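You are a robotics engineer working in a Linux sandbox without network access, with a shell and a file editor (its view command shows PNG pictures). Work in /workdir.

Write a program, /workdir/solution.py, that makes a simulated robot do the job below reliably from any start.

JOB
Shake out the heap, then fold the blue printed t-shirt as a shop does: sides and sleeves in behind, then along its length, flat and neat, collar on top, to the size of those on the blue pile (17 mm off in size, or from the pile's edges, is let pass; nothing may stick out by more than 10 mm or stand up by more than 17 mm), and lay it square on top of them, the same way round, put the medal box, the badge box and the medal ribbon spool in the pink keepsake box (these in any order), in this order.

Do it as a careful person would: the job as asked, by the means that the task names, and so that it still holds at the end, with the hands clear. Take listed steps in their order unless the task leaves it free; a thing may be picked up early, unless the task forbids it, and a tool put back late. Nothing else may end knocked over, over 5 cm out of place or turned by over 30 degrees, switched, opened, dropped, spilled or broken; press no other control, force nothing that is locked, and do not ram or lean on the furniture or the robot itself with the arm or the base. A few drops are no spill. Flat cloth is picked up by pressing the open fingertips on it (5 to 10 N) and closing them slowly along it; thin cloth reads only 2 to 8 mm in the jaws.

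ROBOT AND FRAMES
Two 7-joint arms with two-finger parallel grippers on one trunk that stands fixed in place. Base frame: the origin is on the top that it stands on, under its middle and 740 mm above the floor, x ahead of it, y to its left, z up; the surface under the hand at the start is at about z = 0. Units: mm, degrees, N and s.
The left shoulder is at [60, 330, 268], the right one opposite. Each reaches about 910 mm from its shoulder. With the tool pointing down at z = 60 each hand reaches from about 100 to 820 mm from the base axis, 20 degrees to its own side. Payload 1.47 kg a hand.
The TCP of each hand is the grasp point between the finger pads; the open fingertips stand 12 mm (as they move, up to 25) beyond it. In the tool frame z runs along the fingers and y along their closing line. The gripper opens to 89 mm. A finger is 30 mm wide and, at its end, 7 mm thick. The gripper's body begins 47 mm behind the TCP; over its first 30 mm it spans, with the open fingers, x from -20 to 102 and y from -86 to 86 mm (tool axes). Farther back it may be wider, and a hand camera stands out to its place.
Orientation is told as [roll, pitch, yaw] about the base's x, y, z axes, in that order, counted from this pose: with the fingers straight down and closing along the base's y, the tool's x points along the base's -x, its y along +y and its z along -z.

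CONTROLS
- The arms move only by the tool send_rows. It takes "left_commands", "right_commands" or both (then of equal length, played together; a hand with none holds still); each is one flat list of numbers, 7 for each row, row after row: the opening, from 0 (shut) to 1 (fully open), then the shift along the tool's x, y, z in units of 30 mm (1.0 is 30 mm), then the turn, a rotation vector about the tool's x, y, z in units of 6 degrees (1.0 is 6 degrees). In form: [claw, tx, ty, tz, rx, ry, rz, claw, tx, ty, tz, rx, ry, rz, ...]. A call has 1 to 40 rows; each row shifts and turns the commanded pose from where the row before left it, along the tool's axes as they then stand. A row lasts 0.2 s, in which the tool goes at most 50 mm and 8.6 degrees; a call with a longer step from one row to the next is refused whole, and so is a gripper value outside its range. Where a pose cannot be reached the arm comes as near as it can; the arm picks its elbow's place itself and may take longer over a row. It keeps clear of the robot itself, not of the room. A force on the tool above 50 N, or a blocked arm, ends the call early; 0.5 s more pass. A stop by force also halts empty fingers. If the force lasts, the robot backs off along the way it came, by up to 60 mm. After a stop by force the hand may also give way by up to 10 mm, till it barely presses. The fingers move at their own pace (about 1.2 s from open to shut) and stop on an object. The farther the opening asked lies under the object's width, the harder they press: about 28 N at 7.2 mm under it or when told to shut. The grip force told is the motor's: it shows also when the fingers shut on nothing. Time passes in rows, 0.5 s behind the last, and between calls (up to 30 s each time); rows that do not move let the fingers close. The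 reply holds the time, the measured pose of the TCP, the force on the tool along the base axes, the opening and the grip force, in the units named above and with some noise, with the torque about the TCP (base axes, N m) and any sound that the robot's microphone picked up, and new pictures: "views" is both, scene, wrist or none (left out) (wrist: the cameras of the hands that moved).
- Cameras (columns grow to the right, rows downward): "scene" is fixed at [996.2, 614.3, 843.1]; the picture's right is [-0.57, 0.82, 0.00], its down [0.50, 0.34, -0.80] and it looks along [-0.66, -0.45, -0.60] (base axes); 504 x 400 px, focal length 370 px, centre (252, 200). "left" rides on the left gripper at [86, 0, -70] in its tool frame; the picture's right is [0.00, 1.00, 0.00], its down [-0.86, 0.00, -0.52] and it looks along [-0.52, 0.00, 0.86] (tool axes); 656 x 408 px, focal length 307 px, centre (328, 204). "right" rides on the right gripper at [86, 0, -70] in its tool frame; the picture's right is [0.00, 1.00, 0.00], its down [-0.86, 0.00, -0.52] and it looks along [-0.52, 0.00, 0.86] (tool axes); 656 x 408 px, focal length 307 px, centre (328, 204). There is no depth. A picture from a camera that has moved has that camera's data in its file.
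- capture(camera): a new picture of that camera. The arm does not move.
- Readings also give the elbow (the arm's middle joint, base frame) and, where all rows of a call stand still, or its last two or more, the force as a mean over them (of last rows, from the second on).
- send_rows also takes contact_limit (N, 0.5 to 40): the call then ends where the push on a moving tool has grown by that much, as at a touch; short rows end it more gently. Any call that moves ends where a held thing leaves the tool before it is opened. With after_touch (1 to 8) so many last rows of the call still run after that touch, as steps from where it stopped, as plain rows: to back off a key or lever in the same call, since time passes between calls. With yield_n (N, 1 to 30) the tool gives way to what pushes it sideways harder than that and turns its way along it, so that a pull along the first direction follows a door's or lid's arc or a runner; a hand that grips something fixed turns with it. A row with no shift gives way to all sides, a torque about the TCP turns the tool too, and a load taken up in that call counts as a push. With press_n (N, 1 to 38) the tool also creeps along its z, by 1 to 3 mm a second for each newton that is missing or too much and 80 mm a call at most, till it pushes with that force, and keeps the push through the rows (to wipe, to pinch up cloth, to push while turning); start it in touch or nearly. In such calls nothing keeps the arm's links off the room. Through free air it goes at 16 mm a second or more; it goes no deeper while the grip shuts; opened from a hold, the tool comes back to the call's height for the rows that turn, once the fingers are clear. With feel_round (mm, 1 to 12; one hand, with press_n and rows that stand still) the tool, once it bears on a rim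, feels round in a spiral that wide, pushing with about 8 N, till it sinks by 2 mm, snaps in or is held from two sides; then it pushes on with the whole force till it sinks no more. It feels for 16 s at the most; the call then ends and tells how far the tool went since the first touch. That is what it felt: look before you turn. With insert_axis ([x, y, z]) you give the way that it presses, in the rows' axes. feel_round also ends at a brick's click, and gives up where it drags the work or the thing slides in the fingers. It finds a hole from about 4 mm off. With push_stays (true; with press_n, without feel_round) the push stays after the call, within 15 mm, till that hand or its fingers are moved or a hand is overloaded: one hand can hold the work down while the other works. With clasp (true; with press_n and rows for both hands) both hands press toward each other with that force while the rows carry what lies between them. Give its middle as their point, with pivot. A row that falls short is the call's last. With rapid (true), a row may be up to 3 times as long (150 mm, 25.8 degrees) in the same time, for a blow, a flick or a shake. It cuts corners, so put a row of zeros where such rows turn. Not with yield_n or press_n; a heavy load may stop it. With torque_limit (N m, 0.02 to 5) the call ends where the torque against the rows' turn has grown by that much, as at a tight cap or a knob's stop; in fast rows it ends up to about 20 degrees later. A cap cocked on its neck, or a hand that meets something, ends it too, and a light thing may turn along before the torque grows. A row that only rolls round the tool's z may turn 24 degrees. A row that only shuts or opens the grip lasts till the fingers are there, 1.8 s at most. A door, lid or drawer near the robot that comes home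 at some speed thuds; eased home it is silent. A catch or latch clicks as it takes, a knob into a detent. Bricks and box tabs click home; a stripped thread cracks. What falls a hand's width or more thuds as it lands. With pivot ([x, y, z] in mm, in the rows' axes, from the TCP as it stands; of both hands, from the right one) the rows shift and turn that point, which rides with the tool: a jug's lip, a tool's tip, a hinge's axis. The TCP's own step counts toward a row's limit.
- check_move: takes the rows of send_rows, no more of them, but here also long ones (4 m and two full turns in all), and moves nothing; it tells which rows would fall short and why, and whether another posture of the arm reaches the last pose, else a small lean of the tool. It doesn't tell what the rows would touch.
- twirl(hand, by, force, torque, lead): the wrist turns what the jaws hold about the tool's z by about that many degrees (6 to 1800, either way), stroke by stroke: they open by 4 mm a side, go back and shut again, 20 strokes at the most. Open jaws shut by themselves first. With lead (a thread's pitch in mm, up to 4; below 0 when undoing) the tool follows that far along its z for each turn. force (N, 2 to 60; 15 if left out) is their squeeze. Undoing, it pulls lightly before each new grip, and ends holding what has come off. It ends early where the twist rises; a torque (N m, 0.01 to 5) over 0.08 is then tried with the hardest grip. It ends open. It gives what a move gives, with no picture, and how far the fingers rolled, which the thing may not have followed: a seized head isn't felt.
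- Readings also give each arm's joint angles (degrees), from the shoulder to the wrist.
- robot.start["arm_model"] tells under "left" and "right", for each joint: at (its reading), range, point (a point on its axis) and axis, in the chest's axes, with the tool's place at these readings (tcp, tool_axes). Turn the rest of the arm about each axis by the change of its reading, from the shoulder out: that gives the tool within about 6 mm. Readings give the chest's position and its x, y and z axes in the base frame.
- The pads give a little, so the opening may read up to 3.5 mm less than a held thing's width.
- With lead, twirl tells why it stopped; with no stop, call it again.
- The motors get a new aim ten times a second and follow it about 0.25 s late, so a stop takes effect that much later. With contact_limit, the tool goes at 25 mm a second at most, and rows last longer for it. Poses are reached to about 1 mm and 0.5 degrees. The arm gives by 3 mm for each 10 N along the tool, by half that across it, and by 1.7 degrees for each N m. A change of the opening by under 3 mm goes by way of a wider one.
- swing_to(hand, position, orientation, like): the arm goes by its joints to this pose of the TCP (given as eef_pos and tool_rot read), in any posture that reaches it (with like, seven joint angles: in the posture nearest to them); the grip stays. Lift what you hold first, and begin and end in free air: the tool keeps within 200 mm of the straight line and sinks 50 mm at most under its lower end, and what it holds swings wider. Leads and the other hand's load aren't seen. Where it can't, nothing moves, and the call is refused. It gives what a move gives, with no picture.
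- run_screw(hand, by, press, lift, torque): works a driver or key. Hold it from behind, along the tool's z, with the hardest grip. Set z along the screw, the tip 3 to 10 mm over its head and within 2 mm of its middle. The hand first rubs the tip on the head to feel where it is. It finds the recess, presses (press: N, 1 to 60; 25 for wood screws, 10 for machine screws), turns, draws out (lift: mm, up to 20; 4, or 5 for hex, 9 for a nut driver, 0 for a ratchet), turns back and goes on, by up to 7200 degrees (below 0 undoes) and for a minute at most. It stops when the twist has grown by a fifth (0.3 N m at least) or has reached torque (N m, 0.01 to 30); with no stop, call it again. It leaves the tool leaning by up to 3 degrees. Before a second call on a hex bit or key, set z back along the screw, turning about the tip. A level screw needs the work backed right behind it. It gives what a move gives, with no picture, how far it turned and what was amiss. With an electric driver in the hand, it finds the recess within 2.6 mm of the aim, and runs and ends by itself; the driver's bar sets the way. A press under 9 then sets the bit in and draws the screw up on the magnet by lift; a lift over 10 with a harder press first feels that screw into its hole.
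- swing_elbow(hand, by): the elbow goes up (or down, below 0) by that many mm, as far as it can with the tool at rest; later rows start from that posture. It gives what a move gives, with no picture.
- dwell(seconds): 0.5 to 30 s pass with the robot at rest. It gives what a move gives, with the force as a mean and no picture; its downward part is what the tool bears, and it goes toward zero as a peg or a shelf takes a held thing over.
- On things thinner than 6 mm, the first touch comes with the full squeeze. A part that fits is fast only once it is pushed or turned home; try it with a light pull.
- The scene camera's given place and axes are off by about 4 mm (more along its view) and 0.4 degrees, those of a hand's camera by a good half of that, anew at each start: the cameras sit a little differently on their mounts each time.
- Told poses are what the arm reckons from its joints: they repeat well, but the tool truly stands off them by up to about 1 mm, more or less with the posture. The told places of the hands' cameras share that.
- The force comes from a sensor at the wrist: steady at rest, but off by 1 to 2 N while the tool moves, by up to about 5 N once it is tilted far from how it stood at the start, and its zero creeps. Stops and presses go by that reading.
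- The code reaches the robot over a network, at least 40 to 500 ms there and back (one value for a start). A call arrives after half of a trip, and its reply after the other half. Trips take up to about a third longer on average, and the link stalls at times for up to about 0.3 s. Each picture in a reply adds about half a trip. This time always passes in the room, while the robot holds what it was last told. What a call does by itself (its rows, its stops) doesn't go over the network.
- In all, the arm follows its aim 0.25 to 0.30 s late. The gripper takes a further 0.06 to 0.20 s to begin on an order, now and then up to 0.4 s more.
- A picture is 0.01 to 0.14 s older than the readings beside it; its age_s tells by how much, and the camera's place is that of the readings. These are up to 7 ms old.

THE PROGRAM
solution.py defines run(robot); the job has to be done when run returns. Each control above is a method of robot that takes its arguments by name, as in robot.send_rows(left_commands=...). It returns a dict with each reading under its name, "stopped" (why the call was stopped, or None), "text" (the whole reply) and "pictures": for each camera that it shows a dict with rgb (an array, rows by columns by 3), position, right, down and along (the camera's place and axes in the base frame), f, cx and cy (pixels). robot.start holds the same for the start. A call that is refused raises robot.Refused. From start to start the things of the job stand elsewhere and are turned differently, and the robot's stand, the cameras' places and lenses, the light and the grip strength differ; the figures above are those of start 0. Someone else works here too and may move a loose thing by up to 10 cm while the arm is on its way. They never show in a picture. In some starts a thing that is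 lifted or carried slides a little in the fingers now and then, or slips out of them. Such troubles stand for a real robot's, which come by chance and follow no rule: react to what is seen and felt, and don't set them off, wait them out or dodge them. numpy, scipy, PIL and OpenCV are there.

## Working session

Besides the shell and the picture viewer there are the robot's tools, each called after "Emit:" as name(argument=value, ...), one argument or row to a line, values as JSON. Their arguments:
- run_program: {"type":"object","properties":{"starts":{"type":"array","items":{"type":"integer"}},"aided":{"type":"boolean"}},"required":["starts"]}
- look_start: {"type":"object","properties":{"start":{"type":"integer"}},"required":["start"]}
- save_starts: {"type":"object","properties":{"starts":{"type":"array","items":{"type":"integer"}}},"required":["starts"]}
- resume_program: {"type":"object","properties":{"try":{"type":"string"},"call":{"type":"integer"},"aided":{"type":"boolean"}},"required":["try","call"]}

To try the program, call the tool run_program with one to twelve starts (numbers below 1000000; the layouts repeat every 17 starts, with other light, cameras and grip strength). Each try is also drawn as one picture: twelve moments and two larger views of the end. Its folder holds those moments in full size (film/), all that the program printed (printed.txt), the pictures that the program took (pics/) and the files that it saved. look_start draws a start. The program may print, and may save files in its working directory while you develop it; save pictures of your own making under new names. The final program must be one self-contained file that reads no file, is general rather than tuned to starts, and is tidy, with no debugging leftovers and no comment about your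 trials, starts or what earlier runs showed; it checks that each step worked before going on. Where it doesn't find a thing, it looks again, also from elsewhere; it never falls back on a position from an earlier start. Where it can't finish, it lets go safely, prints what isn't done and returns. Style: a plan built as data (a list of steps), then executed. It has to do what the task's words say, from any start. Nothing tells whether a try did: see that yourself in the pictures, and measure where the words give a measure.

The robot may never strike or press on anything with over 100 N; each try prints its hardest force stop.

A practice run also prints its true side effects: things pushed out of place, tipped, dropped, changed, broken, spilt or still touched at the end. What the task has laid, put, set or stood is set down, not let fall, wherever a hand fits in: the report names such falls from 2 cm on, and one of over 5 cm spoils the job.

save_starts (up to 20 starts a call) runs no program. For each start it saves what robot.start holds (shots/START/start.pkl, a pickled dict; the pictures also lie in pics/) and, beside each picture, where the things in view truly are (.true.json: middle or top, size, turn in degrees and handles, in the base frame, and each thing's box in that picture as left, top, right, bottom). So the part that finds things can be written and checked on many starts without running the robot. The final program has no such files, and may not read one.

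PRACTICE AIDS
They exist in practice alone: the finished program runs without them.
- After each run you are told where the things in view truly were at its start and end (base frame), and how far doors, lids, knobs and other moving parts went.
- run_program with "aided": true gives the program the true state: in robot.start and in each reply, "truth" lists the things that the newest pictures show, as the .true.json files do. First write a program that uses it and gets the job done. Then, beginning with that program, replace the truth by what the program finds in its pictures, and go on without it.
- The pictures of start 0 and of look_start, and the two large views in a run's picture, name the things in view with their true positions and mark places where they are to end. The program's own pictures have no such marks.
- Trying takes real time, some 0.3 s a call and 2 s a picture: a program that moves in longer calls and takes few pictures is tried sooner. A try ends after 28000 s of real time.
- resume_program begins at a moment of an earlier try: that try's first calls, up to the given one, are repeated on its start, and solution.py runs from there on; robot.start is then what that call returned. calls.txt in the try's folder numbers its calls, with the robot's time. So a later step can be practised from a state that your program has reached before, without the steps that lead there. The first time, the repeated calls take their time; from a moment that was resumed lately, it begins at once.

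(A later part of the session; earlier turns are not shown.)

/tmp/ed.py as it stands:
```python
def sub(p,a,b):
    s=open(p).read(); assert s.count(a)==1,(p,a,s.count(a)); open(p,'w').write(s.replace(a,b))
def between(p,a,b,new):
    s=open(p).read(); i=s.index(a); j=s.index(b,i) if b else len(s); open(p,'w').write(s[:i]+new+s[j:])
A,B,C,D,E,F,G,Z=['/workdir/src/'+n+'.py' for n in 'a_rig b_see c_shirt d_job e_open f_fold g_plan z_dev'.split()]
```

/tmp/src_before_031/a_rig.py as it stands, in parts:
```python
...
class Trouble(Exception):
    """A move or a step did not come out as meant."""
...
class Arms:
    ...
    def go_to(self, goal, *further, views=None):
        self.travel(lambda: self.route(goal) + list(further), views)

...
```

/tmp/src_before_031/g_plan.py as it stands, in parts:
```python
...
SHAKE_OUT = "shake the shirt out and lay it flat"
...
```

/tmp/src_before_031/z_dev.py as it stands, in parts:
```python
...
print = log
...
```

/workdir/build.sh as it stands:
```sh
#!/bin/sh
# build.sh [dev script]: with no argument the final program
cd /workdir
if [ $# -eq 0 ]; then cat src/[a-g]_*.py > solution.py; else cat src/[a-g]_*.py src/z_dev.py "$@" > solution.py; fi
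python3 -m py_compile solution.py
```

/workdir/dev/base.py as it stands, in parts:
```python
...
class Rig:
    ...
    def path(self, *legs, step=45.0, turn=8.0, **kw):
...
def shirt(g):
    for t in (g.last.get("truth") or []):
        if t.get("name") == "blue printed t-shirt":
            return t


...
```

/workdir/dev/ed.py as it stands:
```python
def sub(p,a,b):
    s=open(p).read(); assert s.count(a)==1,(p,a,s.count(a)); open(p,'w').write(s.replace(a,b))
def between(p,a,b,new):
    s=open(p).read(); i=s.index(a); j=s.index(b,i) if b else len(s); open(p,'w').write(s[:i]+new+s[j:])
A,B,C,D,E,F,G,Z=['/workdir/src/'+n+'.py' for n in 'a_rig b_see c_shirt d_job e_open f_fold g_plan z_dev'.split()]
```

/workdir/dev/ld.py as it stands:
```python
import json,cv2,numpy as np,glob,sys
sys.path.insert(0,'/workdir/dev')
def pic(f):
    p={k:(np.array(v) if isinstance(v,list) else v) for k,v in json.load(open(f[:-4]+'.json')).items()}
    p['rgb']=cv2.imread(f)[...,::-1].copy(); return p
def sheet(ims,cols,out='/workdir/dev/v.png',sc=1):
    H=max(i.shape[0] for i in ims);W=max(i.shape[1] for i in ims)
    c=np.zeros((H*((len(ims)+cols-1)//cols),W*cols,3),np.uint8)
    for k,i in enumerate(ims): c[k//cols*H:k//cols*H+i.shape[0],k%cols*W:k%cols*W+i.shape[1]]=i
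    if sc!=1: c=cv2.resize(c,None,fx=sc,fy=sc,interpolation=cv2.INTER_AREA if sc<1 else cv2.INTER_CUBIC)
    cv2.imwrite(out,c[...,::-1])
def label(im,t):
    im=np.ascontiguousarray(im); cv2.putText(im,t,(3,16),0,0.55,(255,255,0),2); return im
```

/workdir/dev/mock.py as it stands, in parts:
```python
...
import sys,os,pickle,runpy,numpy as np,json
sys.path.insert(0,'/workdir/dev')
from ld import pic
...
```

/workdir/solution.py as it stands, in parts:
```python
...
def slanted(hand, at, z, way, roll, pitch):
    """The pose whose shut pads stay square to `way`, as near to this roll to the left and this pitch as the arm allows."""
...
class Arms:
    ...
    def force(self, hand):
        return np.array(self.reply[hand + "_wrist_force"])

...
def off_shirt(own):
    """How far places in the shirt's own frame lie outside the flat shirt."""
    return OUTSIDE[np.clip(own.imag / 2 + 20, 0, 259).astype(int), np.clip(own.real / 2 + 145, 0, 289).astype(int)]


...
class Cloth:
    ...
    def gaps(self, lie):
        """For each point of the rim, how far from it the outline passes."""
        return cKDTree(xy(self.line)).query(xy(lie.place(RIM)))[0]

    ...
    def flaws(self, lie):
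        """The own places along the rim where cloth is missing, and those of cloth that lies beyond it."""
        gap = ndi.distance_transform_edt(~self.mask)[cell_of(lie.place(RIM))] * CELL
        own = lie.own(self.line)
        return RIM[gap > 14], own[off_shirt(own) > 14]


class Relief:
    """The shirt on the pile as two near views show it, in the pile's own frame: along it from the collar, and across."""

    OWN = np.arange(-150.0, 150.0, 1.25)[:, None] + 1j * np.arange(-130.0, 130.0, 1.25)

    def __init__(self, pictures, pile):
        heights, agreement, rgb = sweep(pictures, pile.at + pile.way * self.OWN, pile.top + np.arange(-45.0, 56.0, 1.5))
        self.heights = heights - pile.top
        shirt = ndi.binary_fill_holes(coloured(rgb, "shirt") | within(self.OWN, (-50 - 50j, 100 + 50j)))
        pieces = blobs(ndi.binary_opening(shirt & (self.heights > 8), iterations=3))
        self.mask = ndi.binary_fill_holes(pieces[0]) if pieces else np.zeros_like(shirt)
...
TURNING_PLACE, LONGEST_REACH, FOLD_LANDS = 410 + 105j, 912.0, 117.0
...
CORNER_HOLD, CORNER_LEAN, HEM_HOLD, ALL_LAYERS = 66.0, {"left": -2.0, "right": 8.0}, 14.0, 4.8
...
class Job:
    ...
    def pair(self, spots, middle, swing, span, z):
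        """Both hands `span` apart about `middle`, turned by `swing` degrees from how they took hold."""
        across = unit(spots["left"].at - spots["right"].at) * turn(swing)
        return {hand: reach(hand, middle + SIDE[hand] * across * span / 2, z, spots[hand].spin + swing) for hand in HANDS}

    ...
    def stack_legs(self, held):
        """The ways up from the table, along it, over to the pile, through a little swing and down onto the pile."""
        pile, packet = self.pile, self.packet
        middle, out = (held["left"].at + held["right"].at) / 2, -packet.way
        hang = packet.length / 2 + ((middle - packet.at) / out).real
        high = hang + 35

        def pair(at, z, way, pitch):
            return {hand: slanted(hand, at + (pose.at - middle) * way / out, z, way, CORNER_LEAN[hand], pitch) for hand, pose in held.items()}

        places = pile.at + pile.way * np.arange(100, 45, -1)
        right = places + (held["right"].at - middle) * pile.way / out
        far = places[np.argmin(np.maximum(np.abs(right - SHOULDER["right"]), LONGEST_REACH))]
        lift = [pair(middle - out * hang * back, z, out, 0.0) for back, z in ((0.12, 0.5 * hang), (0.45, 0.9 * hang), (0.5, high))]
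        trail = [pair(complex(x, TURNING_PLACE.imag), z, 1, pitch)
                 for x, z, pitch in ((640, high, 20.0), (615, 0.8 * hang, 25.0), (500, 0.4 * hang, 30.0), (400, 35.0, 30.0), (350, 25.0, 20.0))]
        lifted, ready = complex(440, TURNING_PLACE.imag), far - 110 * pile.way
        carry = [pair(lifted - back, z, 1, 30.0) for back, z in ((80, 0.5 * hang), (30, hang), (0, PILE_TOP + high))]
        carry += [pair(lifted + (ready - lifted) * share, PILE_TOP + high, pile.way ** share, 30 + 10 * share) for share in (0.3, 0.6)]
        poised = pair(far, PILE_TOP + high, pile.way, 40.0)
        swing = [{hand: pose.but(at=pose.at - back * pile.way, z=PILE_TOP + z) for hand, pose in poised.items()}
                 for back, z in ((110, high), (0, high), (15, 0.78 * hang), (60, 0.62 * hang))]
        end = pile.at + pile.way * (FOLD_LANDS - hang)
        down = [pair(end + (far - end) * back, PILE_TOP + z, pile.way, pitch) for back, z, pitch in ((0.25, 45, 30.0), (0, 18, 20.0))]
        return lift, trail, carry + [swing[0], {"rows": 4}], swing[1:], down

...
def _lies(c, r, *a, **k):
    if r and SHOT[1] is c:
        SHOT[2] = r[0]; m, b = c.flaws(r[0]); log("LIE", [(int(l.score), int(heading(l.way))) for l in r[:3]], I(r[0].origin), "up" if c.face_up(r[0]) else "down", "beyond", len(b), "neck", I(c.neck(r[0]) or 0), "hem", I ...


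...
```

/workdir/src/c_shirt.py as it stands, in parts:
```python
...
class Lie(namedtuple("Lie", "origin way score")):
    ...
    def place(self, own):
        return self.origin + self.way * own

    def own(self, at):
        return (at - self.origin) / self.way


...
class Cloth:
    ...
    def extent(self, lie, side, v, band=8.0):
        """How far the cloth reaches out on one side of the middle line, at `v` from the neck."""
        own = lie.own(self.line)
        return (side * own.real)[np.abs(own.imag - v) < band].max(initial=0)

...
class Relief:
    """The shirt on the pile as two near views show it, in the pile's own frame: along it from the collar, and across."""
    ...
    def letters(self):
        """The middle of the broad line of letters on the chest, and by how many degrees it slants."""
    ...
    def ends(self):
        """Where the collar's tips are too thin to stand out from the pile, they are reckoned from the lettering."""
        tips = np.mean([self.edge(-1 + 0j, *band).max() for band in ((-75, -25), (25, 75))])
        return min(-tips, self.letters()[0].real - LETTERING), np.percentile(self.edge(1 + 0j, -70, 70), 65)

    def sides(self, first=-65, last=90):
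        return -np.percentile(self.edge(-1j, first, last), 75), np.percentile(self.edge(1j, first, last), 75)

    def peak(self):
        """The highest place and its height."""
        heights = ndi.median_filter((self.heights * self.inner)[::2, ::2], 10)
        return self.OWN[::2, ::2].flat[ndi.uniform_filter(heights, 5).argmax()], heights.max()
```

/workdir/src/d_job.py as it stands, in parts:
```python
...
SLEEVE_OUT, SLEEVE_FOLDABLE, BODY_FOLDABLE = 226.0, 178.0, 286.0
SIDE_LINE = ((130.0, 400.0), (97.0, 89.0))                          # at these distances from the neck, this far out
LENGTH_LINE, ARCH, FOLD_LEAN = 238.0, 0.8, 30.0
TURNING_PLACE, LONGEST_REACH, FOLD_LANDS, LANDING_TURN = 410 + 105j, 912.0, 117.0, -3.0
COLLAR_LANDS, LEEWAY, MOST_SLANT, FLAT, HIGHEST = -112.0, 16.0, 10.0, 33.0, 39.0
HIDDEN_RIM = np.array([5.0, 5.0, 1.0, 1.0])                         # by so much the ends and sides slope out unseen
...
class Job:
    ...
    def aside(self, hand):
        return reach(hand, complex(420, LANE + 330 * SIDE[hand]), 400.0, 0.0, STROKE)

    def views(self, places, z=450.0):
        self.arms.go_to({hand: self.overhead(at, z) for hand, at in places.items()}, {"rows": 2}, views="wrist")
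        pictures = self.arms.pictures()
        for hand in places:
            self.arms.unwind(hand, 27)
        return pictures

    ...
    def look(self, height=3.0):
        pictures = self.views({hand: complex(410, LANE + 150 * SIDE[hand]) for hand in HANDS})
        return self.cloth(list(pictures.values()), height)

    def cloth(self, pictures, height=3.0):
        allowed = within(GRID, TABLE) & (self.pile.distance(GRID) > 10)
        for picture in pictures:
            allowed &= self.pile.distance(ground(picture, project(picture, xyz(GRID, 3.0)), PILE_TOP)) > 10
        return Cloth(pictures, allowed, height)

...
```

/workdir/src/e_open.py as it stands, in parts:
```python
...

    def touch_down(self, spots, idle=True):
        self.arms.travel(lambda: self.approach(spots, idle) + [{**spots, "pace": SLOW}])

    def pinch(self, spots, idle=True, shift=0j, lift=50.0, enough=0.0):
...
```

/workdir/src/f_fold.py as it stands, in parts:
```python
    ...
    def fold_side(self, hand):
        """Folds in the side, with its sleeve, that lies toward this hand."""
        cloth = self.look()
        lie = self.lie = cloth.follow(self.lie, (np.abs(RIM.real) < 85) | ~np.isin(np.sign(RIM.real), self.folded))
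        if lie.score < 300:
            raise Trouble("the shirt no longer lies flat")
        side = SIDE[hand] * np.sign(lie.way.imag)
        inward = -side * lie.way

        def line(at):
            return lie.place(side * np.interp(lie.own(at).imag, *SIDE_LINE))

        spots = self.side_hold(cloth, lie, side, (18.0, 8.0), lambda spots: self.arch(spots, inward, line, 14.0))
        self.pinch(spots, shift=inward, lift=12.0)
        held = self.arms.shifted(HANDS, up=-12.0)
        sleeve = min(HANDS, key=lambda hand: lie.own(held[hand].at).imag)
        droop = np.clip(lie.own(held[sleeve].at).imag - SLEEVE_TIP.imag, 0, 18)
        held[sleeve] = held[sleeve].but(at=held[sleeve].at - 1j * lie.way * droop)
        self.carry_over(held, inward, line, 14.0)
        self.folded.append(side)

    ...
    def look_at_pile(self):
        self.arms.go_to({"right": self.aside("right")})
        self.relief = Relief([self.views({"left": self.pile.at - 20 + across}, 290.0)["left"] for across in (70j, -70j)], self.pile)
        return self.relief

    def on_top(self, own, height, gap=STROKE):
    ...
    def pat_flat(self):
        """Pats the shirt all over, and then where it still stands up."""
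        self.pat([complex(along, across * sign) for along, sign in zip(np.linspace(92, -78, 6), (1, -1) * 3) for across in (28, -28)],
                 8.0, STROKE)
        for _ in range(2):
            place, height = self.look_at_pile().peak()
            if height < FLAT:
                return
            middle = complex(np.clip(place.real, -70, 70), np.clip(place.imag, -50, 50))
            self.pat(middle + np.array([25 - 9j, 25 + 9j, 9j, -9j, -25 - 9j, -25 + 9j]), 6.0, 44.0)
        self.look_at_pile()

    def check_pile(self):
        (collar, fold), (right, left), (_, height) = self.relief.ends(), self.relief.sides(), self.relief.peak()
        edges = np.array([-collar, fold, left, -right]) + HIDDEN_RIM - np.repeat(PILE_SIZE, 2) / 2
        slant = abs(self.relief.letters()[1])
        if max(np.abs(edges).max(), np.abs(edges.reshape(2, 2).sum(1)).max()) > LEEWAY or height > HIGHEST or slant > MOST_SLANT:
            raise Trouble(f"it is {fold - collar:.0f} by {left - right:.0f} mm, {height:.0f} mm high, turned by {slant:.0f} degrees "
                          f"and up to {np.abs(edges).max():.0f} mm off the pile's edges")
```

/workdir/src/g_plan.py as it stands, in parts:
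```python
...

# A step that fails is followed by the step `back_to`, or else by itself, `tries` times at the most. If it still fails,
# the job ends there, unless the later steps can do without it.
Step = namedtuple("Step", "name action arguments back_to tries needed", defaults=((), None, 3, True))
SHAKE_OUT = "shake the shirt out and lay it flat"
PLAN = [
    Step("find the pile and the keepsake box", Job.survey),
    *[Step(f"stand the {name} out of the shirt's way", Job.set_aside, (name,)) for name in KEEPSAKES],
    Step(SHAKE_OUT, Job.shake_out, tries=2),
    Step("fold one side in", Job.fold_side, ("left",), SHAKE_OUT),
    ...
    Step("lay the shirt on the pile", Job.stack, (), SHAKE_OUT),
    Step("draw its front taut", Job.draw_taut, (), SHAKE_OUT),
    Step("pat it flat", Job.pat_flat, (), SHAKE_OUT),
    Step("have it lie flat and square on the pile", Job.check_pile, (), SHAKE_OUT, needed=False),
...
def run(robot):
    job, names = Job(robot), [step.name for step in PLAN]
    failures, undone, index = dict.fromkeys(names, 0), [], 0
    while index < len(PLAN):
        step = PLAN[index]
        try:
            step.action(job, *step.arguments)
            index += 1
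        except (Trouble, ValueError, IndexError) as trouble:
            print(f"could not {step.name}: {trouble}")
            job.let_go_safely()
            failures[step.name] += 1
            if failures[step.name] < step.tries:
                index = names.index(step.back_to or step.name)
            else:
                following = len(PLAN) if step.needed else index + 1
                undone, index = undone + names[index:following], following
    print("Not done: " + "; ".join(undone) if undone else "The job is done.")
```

```bash
cd /workdir && cat > /tmp/e.py <<'E'
import sys
sys.path.insert(0,'/workdir/dev')
from ed import *
between(D,'SIDE_LINE = ','LENGTH_LINE, ARCH','''SLEEVE_AND_HEM = (130.0, 390.0)                                     # from the neck
SIDE_LINE, FOLDED_SIDE = np.array([97.0, 90.0]), np.array([92.0, 90.0])     # there, from the middle line
''')
sub(F,'''        inward = -side * lie.way

        def line(at):
            return lie.place(side * np.interp(lie.own(at).imag, *SIDE_LINE))
''','''        inward, widths = -side * lie.way, SIDE_LINE
        if self.folded:
            widths = widths + np.clip(0.8 * (FOLDED_SIDE - [cloth.extent(lie, -side, v) for v in SLEEVE_AND_HEM]), -10, 10)

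        def line(at):
            return lie.place(side * np.interp(lie.own(at).imag, SLEEVE_AND_HEM, widths))
''')
sub(F,'''        """Folds in the side, with its sleeve, that lies toward this hand."""''','''        """Folds in the side, with its sleeve, that lies toward this hand. The second side makes up for the first."""''')
between(F,'''        slant = abs(self.relief.letters()[1])''',None,'''        slant = abs(self.relief.letters()[1])
        found = (f"it is {fold - collar + HIDDEN_RIM[:2].sum():.0f} by {left - right + HIDDEN_RIM[2:].sum():.0f} mm, {height:.0f} mm high, "
                 f"turned by {slant:.0f} degrees and up to {np.abs(edges).max():.0f} mm off the pile's edges")
        if max(np.abs(edges).max(), np.abs(edges.reshape(2, 2).sum(1)).max()) > LEEWAY or height > HIGHEST or slant > MOST_SLANT:
            raise Trouble(found)
        print(f"The shirt lies on the pile: {found}.")
''')
sub(F,'''    def check_pile(self):
        (collar, fold), (right, left), (_, height) = self.relief.ends(), self.relief.sides(), self.relief.peak()
''','''    def check_pile(self):
        relief = self.look_at_pile()
        (collar, fold), (right, left), (_, height) = relief.ends(), relief.sides(), relief.peak()
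''')
sub(F,'abs(self.relief.letters()[1])','abs(relief.letters()[1])')
sub(F,'''        self.arms.go_to({"right": self.aside("right")})
        self.relief = Relief([self.views({"left": self.pile.at - 20 + across}, 290.0)["left"] for across in (70j, -70j)], self.pile)
        return self.relief
''','''        """The relief of what lies on the pile; it is taken anew if a hand has touched the cloth since the last look."""
        if self.relief is None:
            self.arms.go_to({"right": self.aside("right")})
            self.relief = Relief([self.views({"left": self.pile.at - 20 + across}, 290.0)["left"] for across in (70j, -70j)], self.pile)
        return self.relief
''')
sub(F,'''6.0, 44.0)
        self.look_at_pile()
''','''6.0, 44.0)
''')
sub(E,'''    def touch_down(self, spots, idle=True):
''','''    def touch_down(self, spots, idle=True):
        self.relief = None
''')
between(G,'# A step that fails','Step = namedtuple','''# A step that fails is followed by the step `back_to`, or else by itself, `tries` times at the most. If it still fails,
# the job ends there, unless the later steps can do without it. The shirt is not begun afresh after LAST_FRESH_START s.
''')
sub(G,'''SHAKE_OUT = "shake the shirt out and lay it flat"
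''','''SHAKE_OUT, LAST_FRESH_START = "shake the shirt out and lay it flat", 1000.0
''')
sub(G,'Job.shake_out, tries=2),','Job.shake_out),')
sub(G,'Job.draw_taut, (), SHAKE_OUT),','Job.draw_taut, (), SHAKE_OUT, needed=False),')
sub(G,'Job.pat_flat, (), SHAKE_OUT),','Job.pat_flat, (), SHAKE_OUT, needed=False),')
sub(G,'''            if failures[step.name] < step.tries:
                index = names.index(step.back_to or step.name)
''','''            again = step.back_to or step.name
            if failures[step.name] < step.tries and (again != SHAKE_OUT or job.arms.reply["time_s"] < LAST_FRESH_START):
                index = names.index(again)
                undone = [name for name in undone if names.index(name) < index]
''')
E
python3 /tmp/e.py; cat dev/e9.py dev/m9.sh dev/e13.py; sed -n 1,200p dev/mock.py | head -70
```

```text
@guarded
def run(robot):
    job = Job(robot); job.survey(); job.flipped = False
    job.lie = job.look().lies(job.trusted)[0]
    job.fold_side("left"); job.fold_side("right"); job.fold_length(); job.stack()
cd /workdir; python3 dev/mock.py 4 3 runs/014_start4/pics/119 runs/014_start4/pics/122 runs/014_start4/pics/122 runs/014_start4/pics/130 runs/014_start4/pics/138 runs/014_start4/pics/119 runs/014_start4/pics/145 runs/017_start4/pics/158 2>&1 | tail; grep -A25 Traceback /tmp/runs/mock_start4/log.txt; tail -1 /tmp/runs/mock_start4/log.txt
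@guarded
def run(robot):
    job = Job(robot); job.survey(); job.flipped = False
    job.find_board = lambda: None
    job.open_out(); log("accepted")
"""dry run: kinematic stand-in that replays stored pictures, to catch coding errors and over-long rows"""
import sys,os,pickle,runpy,numpy as np,json
sys.path.insert(0,'/workdir/dev')
from ld import pic
from base import orient,angles,Rot
class R:
    class Refused(Exception): pass
    def __init__(s,n,pics):
        s.start=pickle.load(open(f'/workdir/shots/{n}/start.pkl','rb'))
        s.start['truth']=json.load(open(f'/workdir/shots/{n}/pics/000_scene.true.json'))['things']
        s.r=dict(s.start); s.pics=pics; s.k=0
    def check_move(s,**k):
        for c in k.values(): assert len(c)<=280,len(c)
        return dict(text='every row is in reach')
    def send_rows(s,left_commands=None,right_commands=None,views=None,rapid=False,**k):
        r=dict(s.r); hs=[]
        assert not (rapid and 'contact_limit' in k)
        if left_commands and right_commands: assert len(left_commands)==len(right_commands)
        for h,c in (('left',left_commands),('right',right_commands)):
            if not c: continue
            c=np.array(c).reshape(-1,7); assert len(c)<=40; hs.append(h)
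            p=np.array(r[h+'_eef_pos']);Q=orient(*r[h+'_tool_rot'])
            for w in c:
                assert 0<=w[0]<=1 and np.linalg.norm(w[1:4])*30<=(150 if rapid else 50) and np.linalg.norm(w[4:])*6<=(25.8 if rapid else 8.6),w
                p=p+Q@w[1:4]*30;Q=Q@Rot.from_rotvec(np.radians(w[4:]*6)).as_matrix()
            r[h+'_eef_pos']=list(p);r[h+'_tool_rot']=list(angles(Q));r[h+'_gripper_width']=max(W,88.8*w[0]);n=len(c)
        r['time_s']=round(r['time_s']+.6+.2*n,1); r['pictures']={}
        if views=='wrist':
            P=s.pics[min(s.k,len(s.pics)-1)]; s.k+=1; r['pictures']={h:P[h] for h in hs}
        s.r=r; return r
    def swing_to(s,**k): return {**s.r,'pictures':{}}
    def dwell(s,seconds): return s.r
if __name__=='__main__':
    n=int(sys.argv[1]); W=float(sys.argv[2]); os.makedirs(f'/tmp/runs/mock_start{n}',exist_ok=True)
    pics=[{h:pic(f'/workdir/{a}_{h if os.path.exists(f"/workdir/{a}_{h}.png") else "left"}.png') for h in ('left','right')} for a in sys.argv[3:]]
    os.chdir(f'/tmp/runs/mock_start{n}')
    r=R(n,pics); runpy.run_path('/workdir/solution.py')['run'](r); print('ok, robot time',r.r['time_s'])
```

```bash
cd /workdir && ./build.sh dev/e9.py && sh dev/m9.sh; cat dev/e12.py; ./build.sh dev/e12.py; R=runs/024_start112/pics; python3 dev/mock.py 10 3 $(for i in $(seq 12); do echo $R/157 $R/158; done) | tail -3; grep -v "^  #" /tmp/runs/mock_start10/log.txt | cut -c1-200 | tail -22; ./build.sh dev/e13.py;  R=runs/024_start111/pics; python3 dev/mock.py 9 3 $R/001 $R/079 $R/090 $R/096 $R/114 | tail -3;  grep -v "^  #" /tmp/runs/mock_start9/log.txt | cut -c1-150 | tail -8
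```

```text
ok, robot time 91.2
END t 91.2 wall 3
@guarded
def run(robot):
    job = Job(robot); job.pile = Block(496+401j, turn(-6), 229, 189, 15, 50); job.box = Block(500-320j, 1+0j, 170, 130, 0, 45)
    job.draw_taut(); job.pat_flat()
    try: job.check_pile()
    except Trouble as t: print(t)
    job.take_off_pile(); job.let_go_safely()
ok, robot time 136.0
TRUTH
PINCH take_off_pile l [494,370] z56 spin 84 lean 0
ONPILE call 60 ends [-100,99] L 199 sides [-101,84] W 185 letters [2,-3] -2 peak [55,45] 39 med 26 TRUE along [-105,118] across [-384,-195] top 63 neck [-84,-285]
STEREO 60 [496,401] -6
TRUTH
PINCH take_off_pile l [494,370] z56 spin 84 lean 0
ONPILE call 71 ends [-100,99] L 199 sides [-101,84] W 185 letters [2,-3] -2 peak [55,45] 39 med 26 TRUE along [-105,118] across [-384,-195] top 63 neck [-84,-285]
STEREO 71 [496,401] -6
TRUTH
PINCH take_off_pile l [494,370] z56 spin 84 lean 0
Traceback (most recent call last):
  File "/workdir/solution.py", line 1677, in run
    fn(SPY)
    ~~^^^^^
  File "/workdir/solution.py", line 1764, in run
    job.take_off_pile(); job.let_go_safely()
    ~~~~~~~~~~~~~~~~~^^
  File "/workdir/solution.py", line 1556, in take_off_pile
    raise Trouble("the shirt would not come off the pile")
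<run_path>.Trouble: the shirt would not come off the pile

END t 136.0 wall 3
ok, robot time 40.6
PINCH draw_aside l [243,-23] z2 spin 1 lean 0 own [-131,408] r [566,-21] z2 spin 1 lean 0 own [-132,85]
LOOK 3 call 15 area 140044 own [[480,64,1],[461,114,2],[485,208,1],[546,67,1]] neck [469,148,41] top 117.0 open 0.19
LIE [(1155, 89), (600, 96), (441, 82)] [647,-53] down beyond 0 neck [[54,-2],[-43,-4]] hem 432 ext [[177,163],[244,181],[156,156],[156,156],[154,157]]
PINCH draw_aside l [240,85] z2 spin -0 lean 0 own [135,408] r [543,174] z3 spin -0 lean 4 own [226,105]
LOOK 4 call 20 area 146040 own [[480,64,1],[461,114,2],[485,208,1],[546,67,1]] neck [469,148,41] top 117.0 open 0.19
LIE [(1219, 92), (533, 83), (270, -119)] [645,61] down beyond 0 neck [[54,-2],[-51,-2]] hem 433 ext [[191,174],[237,232],[158,160],[157,157],[153,154]
accepted
END t 40.6 wall 3
```

```bash
cd /workdir && ./build.sh && wc solution.py && python3 - <<'E'
import re,ast
s=open('/workdir/solution.py').read()
t=ast.parse(s)
names=set()
for n in ast.walk(t):
    if isinstance(n,(ast.FunctionDef,ast.ClassDef)): names.add(n.name)
for n in t.body:
    if isinstance(n,ast.Assign):
        for x in ast.walk(n.targets[0]):
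            if isinstance(x,ast.Name): names.add(x.id)
print('unused',[n for n in names if len(re.findall(r'\b'+n+r'\b',s))<2])
print('long',[(i+1,len(l)) for i,l in enumerate(s.split('\n')) if len(l)>140])
print([l.strip() for l in s.split('\n') if '#' in l and '---' not in l])
E
python3 -m pyflakes solution.py 2>&1 | head; grep -n "open(\|import os\|time\.\|truth" solution.py; R=runs/024_start111/pics; python3 dev/mock.py 9 3 $R/001 $R/079 $R/090 $R/096 $R/114 | tail -5 | cut -c1-200
```

```text
 1621 10846 88220 solution.py
unused ['run', 'force', 'gaps']
long [(1453, 142), (1460, 144)]
['FINGER = 25.0                   # from the TCP to the tips of nearly shut fingers', '# The flat shirt as u + iv: u from its middle line, v from the neck down. The half with u >= 0.', 'KEEPSAKES = {                   # colour, size, place in the box (along, across), jaws close along the box', 'RELEASE = ((16, 0, 3), (34, 8, 1), (44, 80, 1))                     # onward, up, rows', 'RIGHTMOST_LANE, LEFTMOST_LANE = -15.0, {-1: 88.0, 1: 55.0}          # with the collar near, and far', 'SLEEVE_AND_HEM = (130.0, 390.0)                                     # from the neck', 'SIDE_LINE, FOLDED_SIDE = np.array([97.0, 90.0]), np.array([92.0, 90.0])     # there, from the middle line', 'HIDDEN_RIM = np.array([5.0, 5.0, 1.0, 1.0])                         # by so much the ends and sides slope out unseen', '# A step that fails is followed by the step `back_to`, or else by itself, `tries` times at the most. If it still fails,', '# the job ends there, unless the later steps can do without it. The shirt is not begun afresh after LAST_FRESH_START s.']
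python3.13: No module named pyflakes
could not fold the shirt along its length: the folded shirt is 431 by 314 mm, and 86 mm stick out
could not fold the shirt along its length: the folded shirt is 431 by 314 mm, and 86 mm stick out
could not fold the shirt along its length: the folded shirt is 431 by 314 mm, and 86 mm stick out
Not done: fold the shirt along its length; lay the shirt on the pile; draw its front taut; pat it flat; have it lie flat and square on the pile; put the medal box in the keepsake box; put the badge bo
ok, robot time 184.4
```

```bash
cd /workdir && cat > /tmp/e.py <<'E'
import sys
sys.path.insert(0,'/workdir/dev')
from ed import *
between(A,'    def force(self','    def measured','')
between(C,'    def gaps(self','    def extent','')
E
python3 /tmp/e.py; ./build.sh; sed -n '1446p;1453p' solution.py; awk 'length>140{print FILENAME": "FNR": "$0}' src/[a-g]*.py; grep -n "flaws" src/*.py | cut -c1-140
```

```text
            return {hand: slanted(hand, at + (pose.at - middle) * way / out, z, way, CORNER_LEAN[hand], pitch) for hand, pose in held.items()}
                 for x, z, pitch in ((640, high, 20.0), (615, 0.8 * hang, 25.0), (500, 0.4 * hang, 30.0), (400, 35.0, 30.0), (350, 25.0, 20.0))]
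src/f_fold.py: 131:             return {hand: slanted(hand, at + (pose.at - middle) * way / out, z, way, CORNER_LEAN[hand], pitch) for hand, pose in held.items()}
src/f_fold.py: 138:                  for x, z, pitch in ((640, high, 20.0), (615, 0.8 * hang, 25.0), (500, 0.4 * hang, 30.0), (400, 35.0, 30.0), (350, 25.0, 20.0))]
src/c_shirt.py:196:    def flaws(self, lie):
src/e_open.py:304:                and len(cloth.flaws(lie)[1]) < 150 and not cloth.face_up(lie) and abs(wrap(heading(lie.way) - 90, 180)) < 
src/z_dev.py:97:        SHOT[2] = r[0]; m, b = c.flaws(r[0]); log("LIE", [(int(l.score), int(heading(l.way))) for l in r[:3]], I(r[0].origin
```

```bash
cd /workdir && cat > /tmp/e.py <<'E'
import sys
sys.path.insert(0,'/workdir/dev')
from ed import *
sub(F,'''            return {hand: slanted(hand, at + (pose.at - middle) * way / out, z, way, CORNER_LEAN[hand], pitch) for hand, pose in held.items()}
''','''            return {hand: slanted(hand, at + (pose.at - middle) * way / out, z, way, CORNER_LEAN[hand], pitch)
                    for hand, pose in held.items()}
''')
sub(F,'''        trail = [pair(complex(x, TURNING_PLACE.imag), z, 1, pitch)
                 for x, z, pitch in ((640, high, 20.0), (615, 0.8 * hang, 25.0), (500, 0.4 * hang, 30.0), (400, 35.0, 30.0), (350, 25.0, 20.0))]
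''','''        trail = [pair(complex(x, TURNING_PLACE.imag), z, 1, pitch) for x, z, pitch in
                 ((640, high, 20.0), (615, 0.8 * hang, 25.0), (500, 0.4 * hang, 30.0), (400, 35.0, 30.0), (350, 25.0, 20.0))]
''')
between(C,'    def flaws(self','\n\nclass Relief','''    def beyond(self, lie):
        """How many points of the outline lie well outside the flat shirt."""
        return (off_shirt(lie.own(self.line)) > 14).sum()
''')
sub(E,'len(cloth.flaws(lie)[1]) < 150','cloth.beyond(lie) < 150')
sub(Z,'m, b = c.flaws(r[0]); ','')
sub(Z,'"beyond", len(b)','"beyond", c.beyond(r[0])')
E
python3 /tmp/e.py; ./build.sh dev/e9.py && sh dev/m9.sh; ./build.sh; R=runs/024_start111/pics; python3 dev/mock.py 9 3 $R/001 $R/079 $R/090 $R/096 $R/114 | tail -3 | cut -c1-100; cp solution.py /tmp/solution_031.py
```

```text
ok, robot time 91.2
END t 91.2 wall 3
could not fold the shirt along its length: the folded shirt is 431 by 314 mm, and 86 mm stick out
Not done: fold the shirt along its length; lay the shirt on the pile; draw its front taut; pat it fl
ok, robot time 184.4
```

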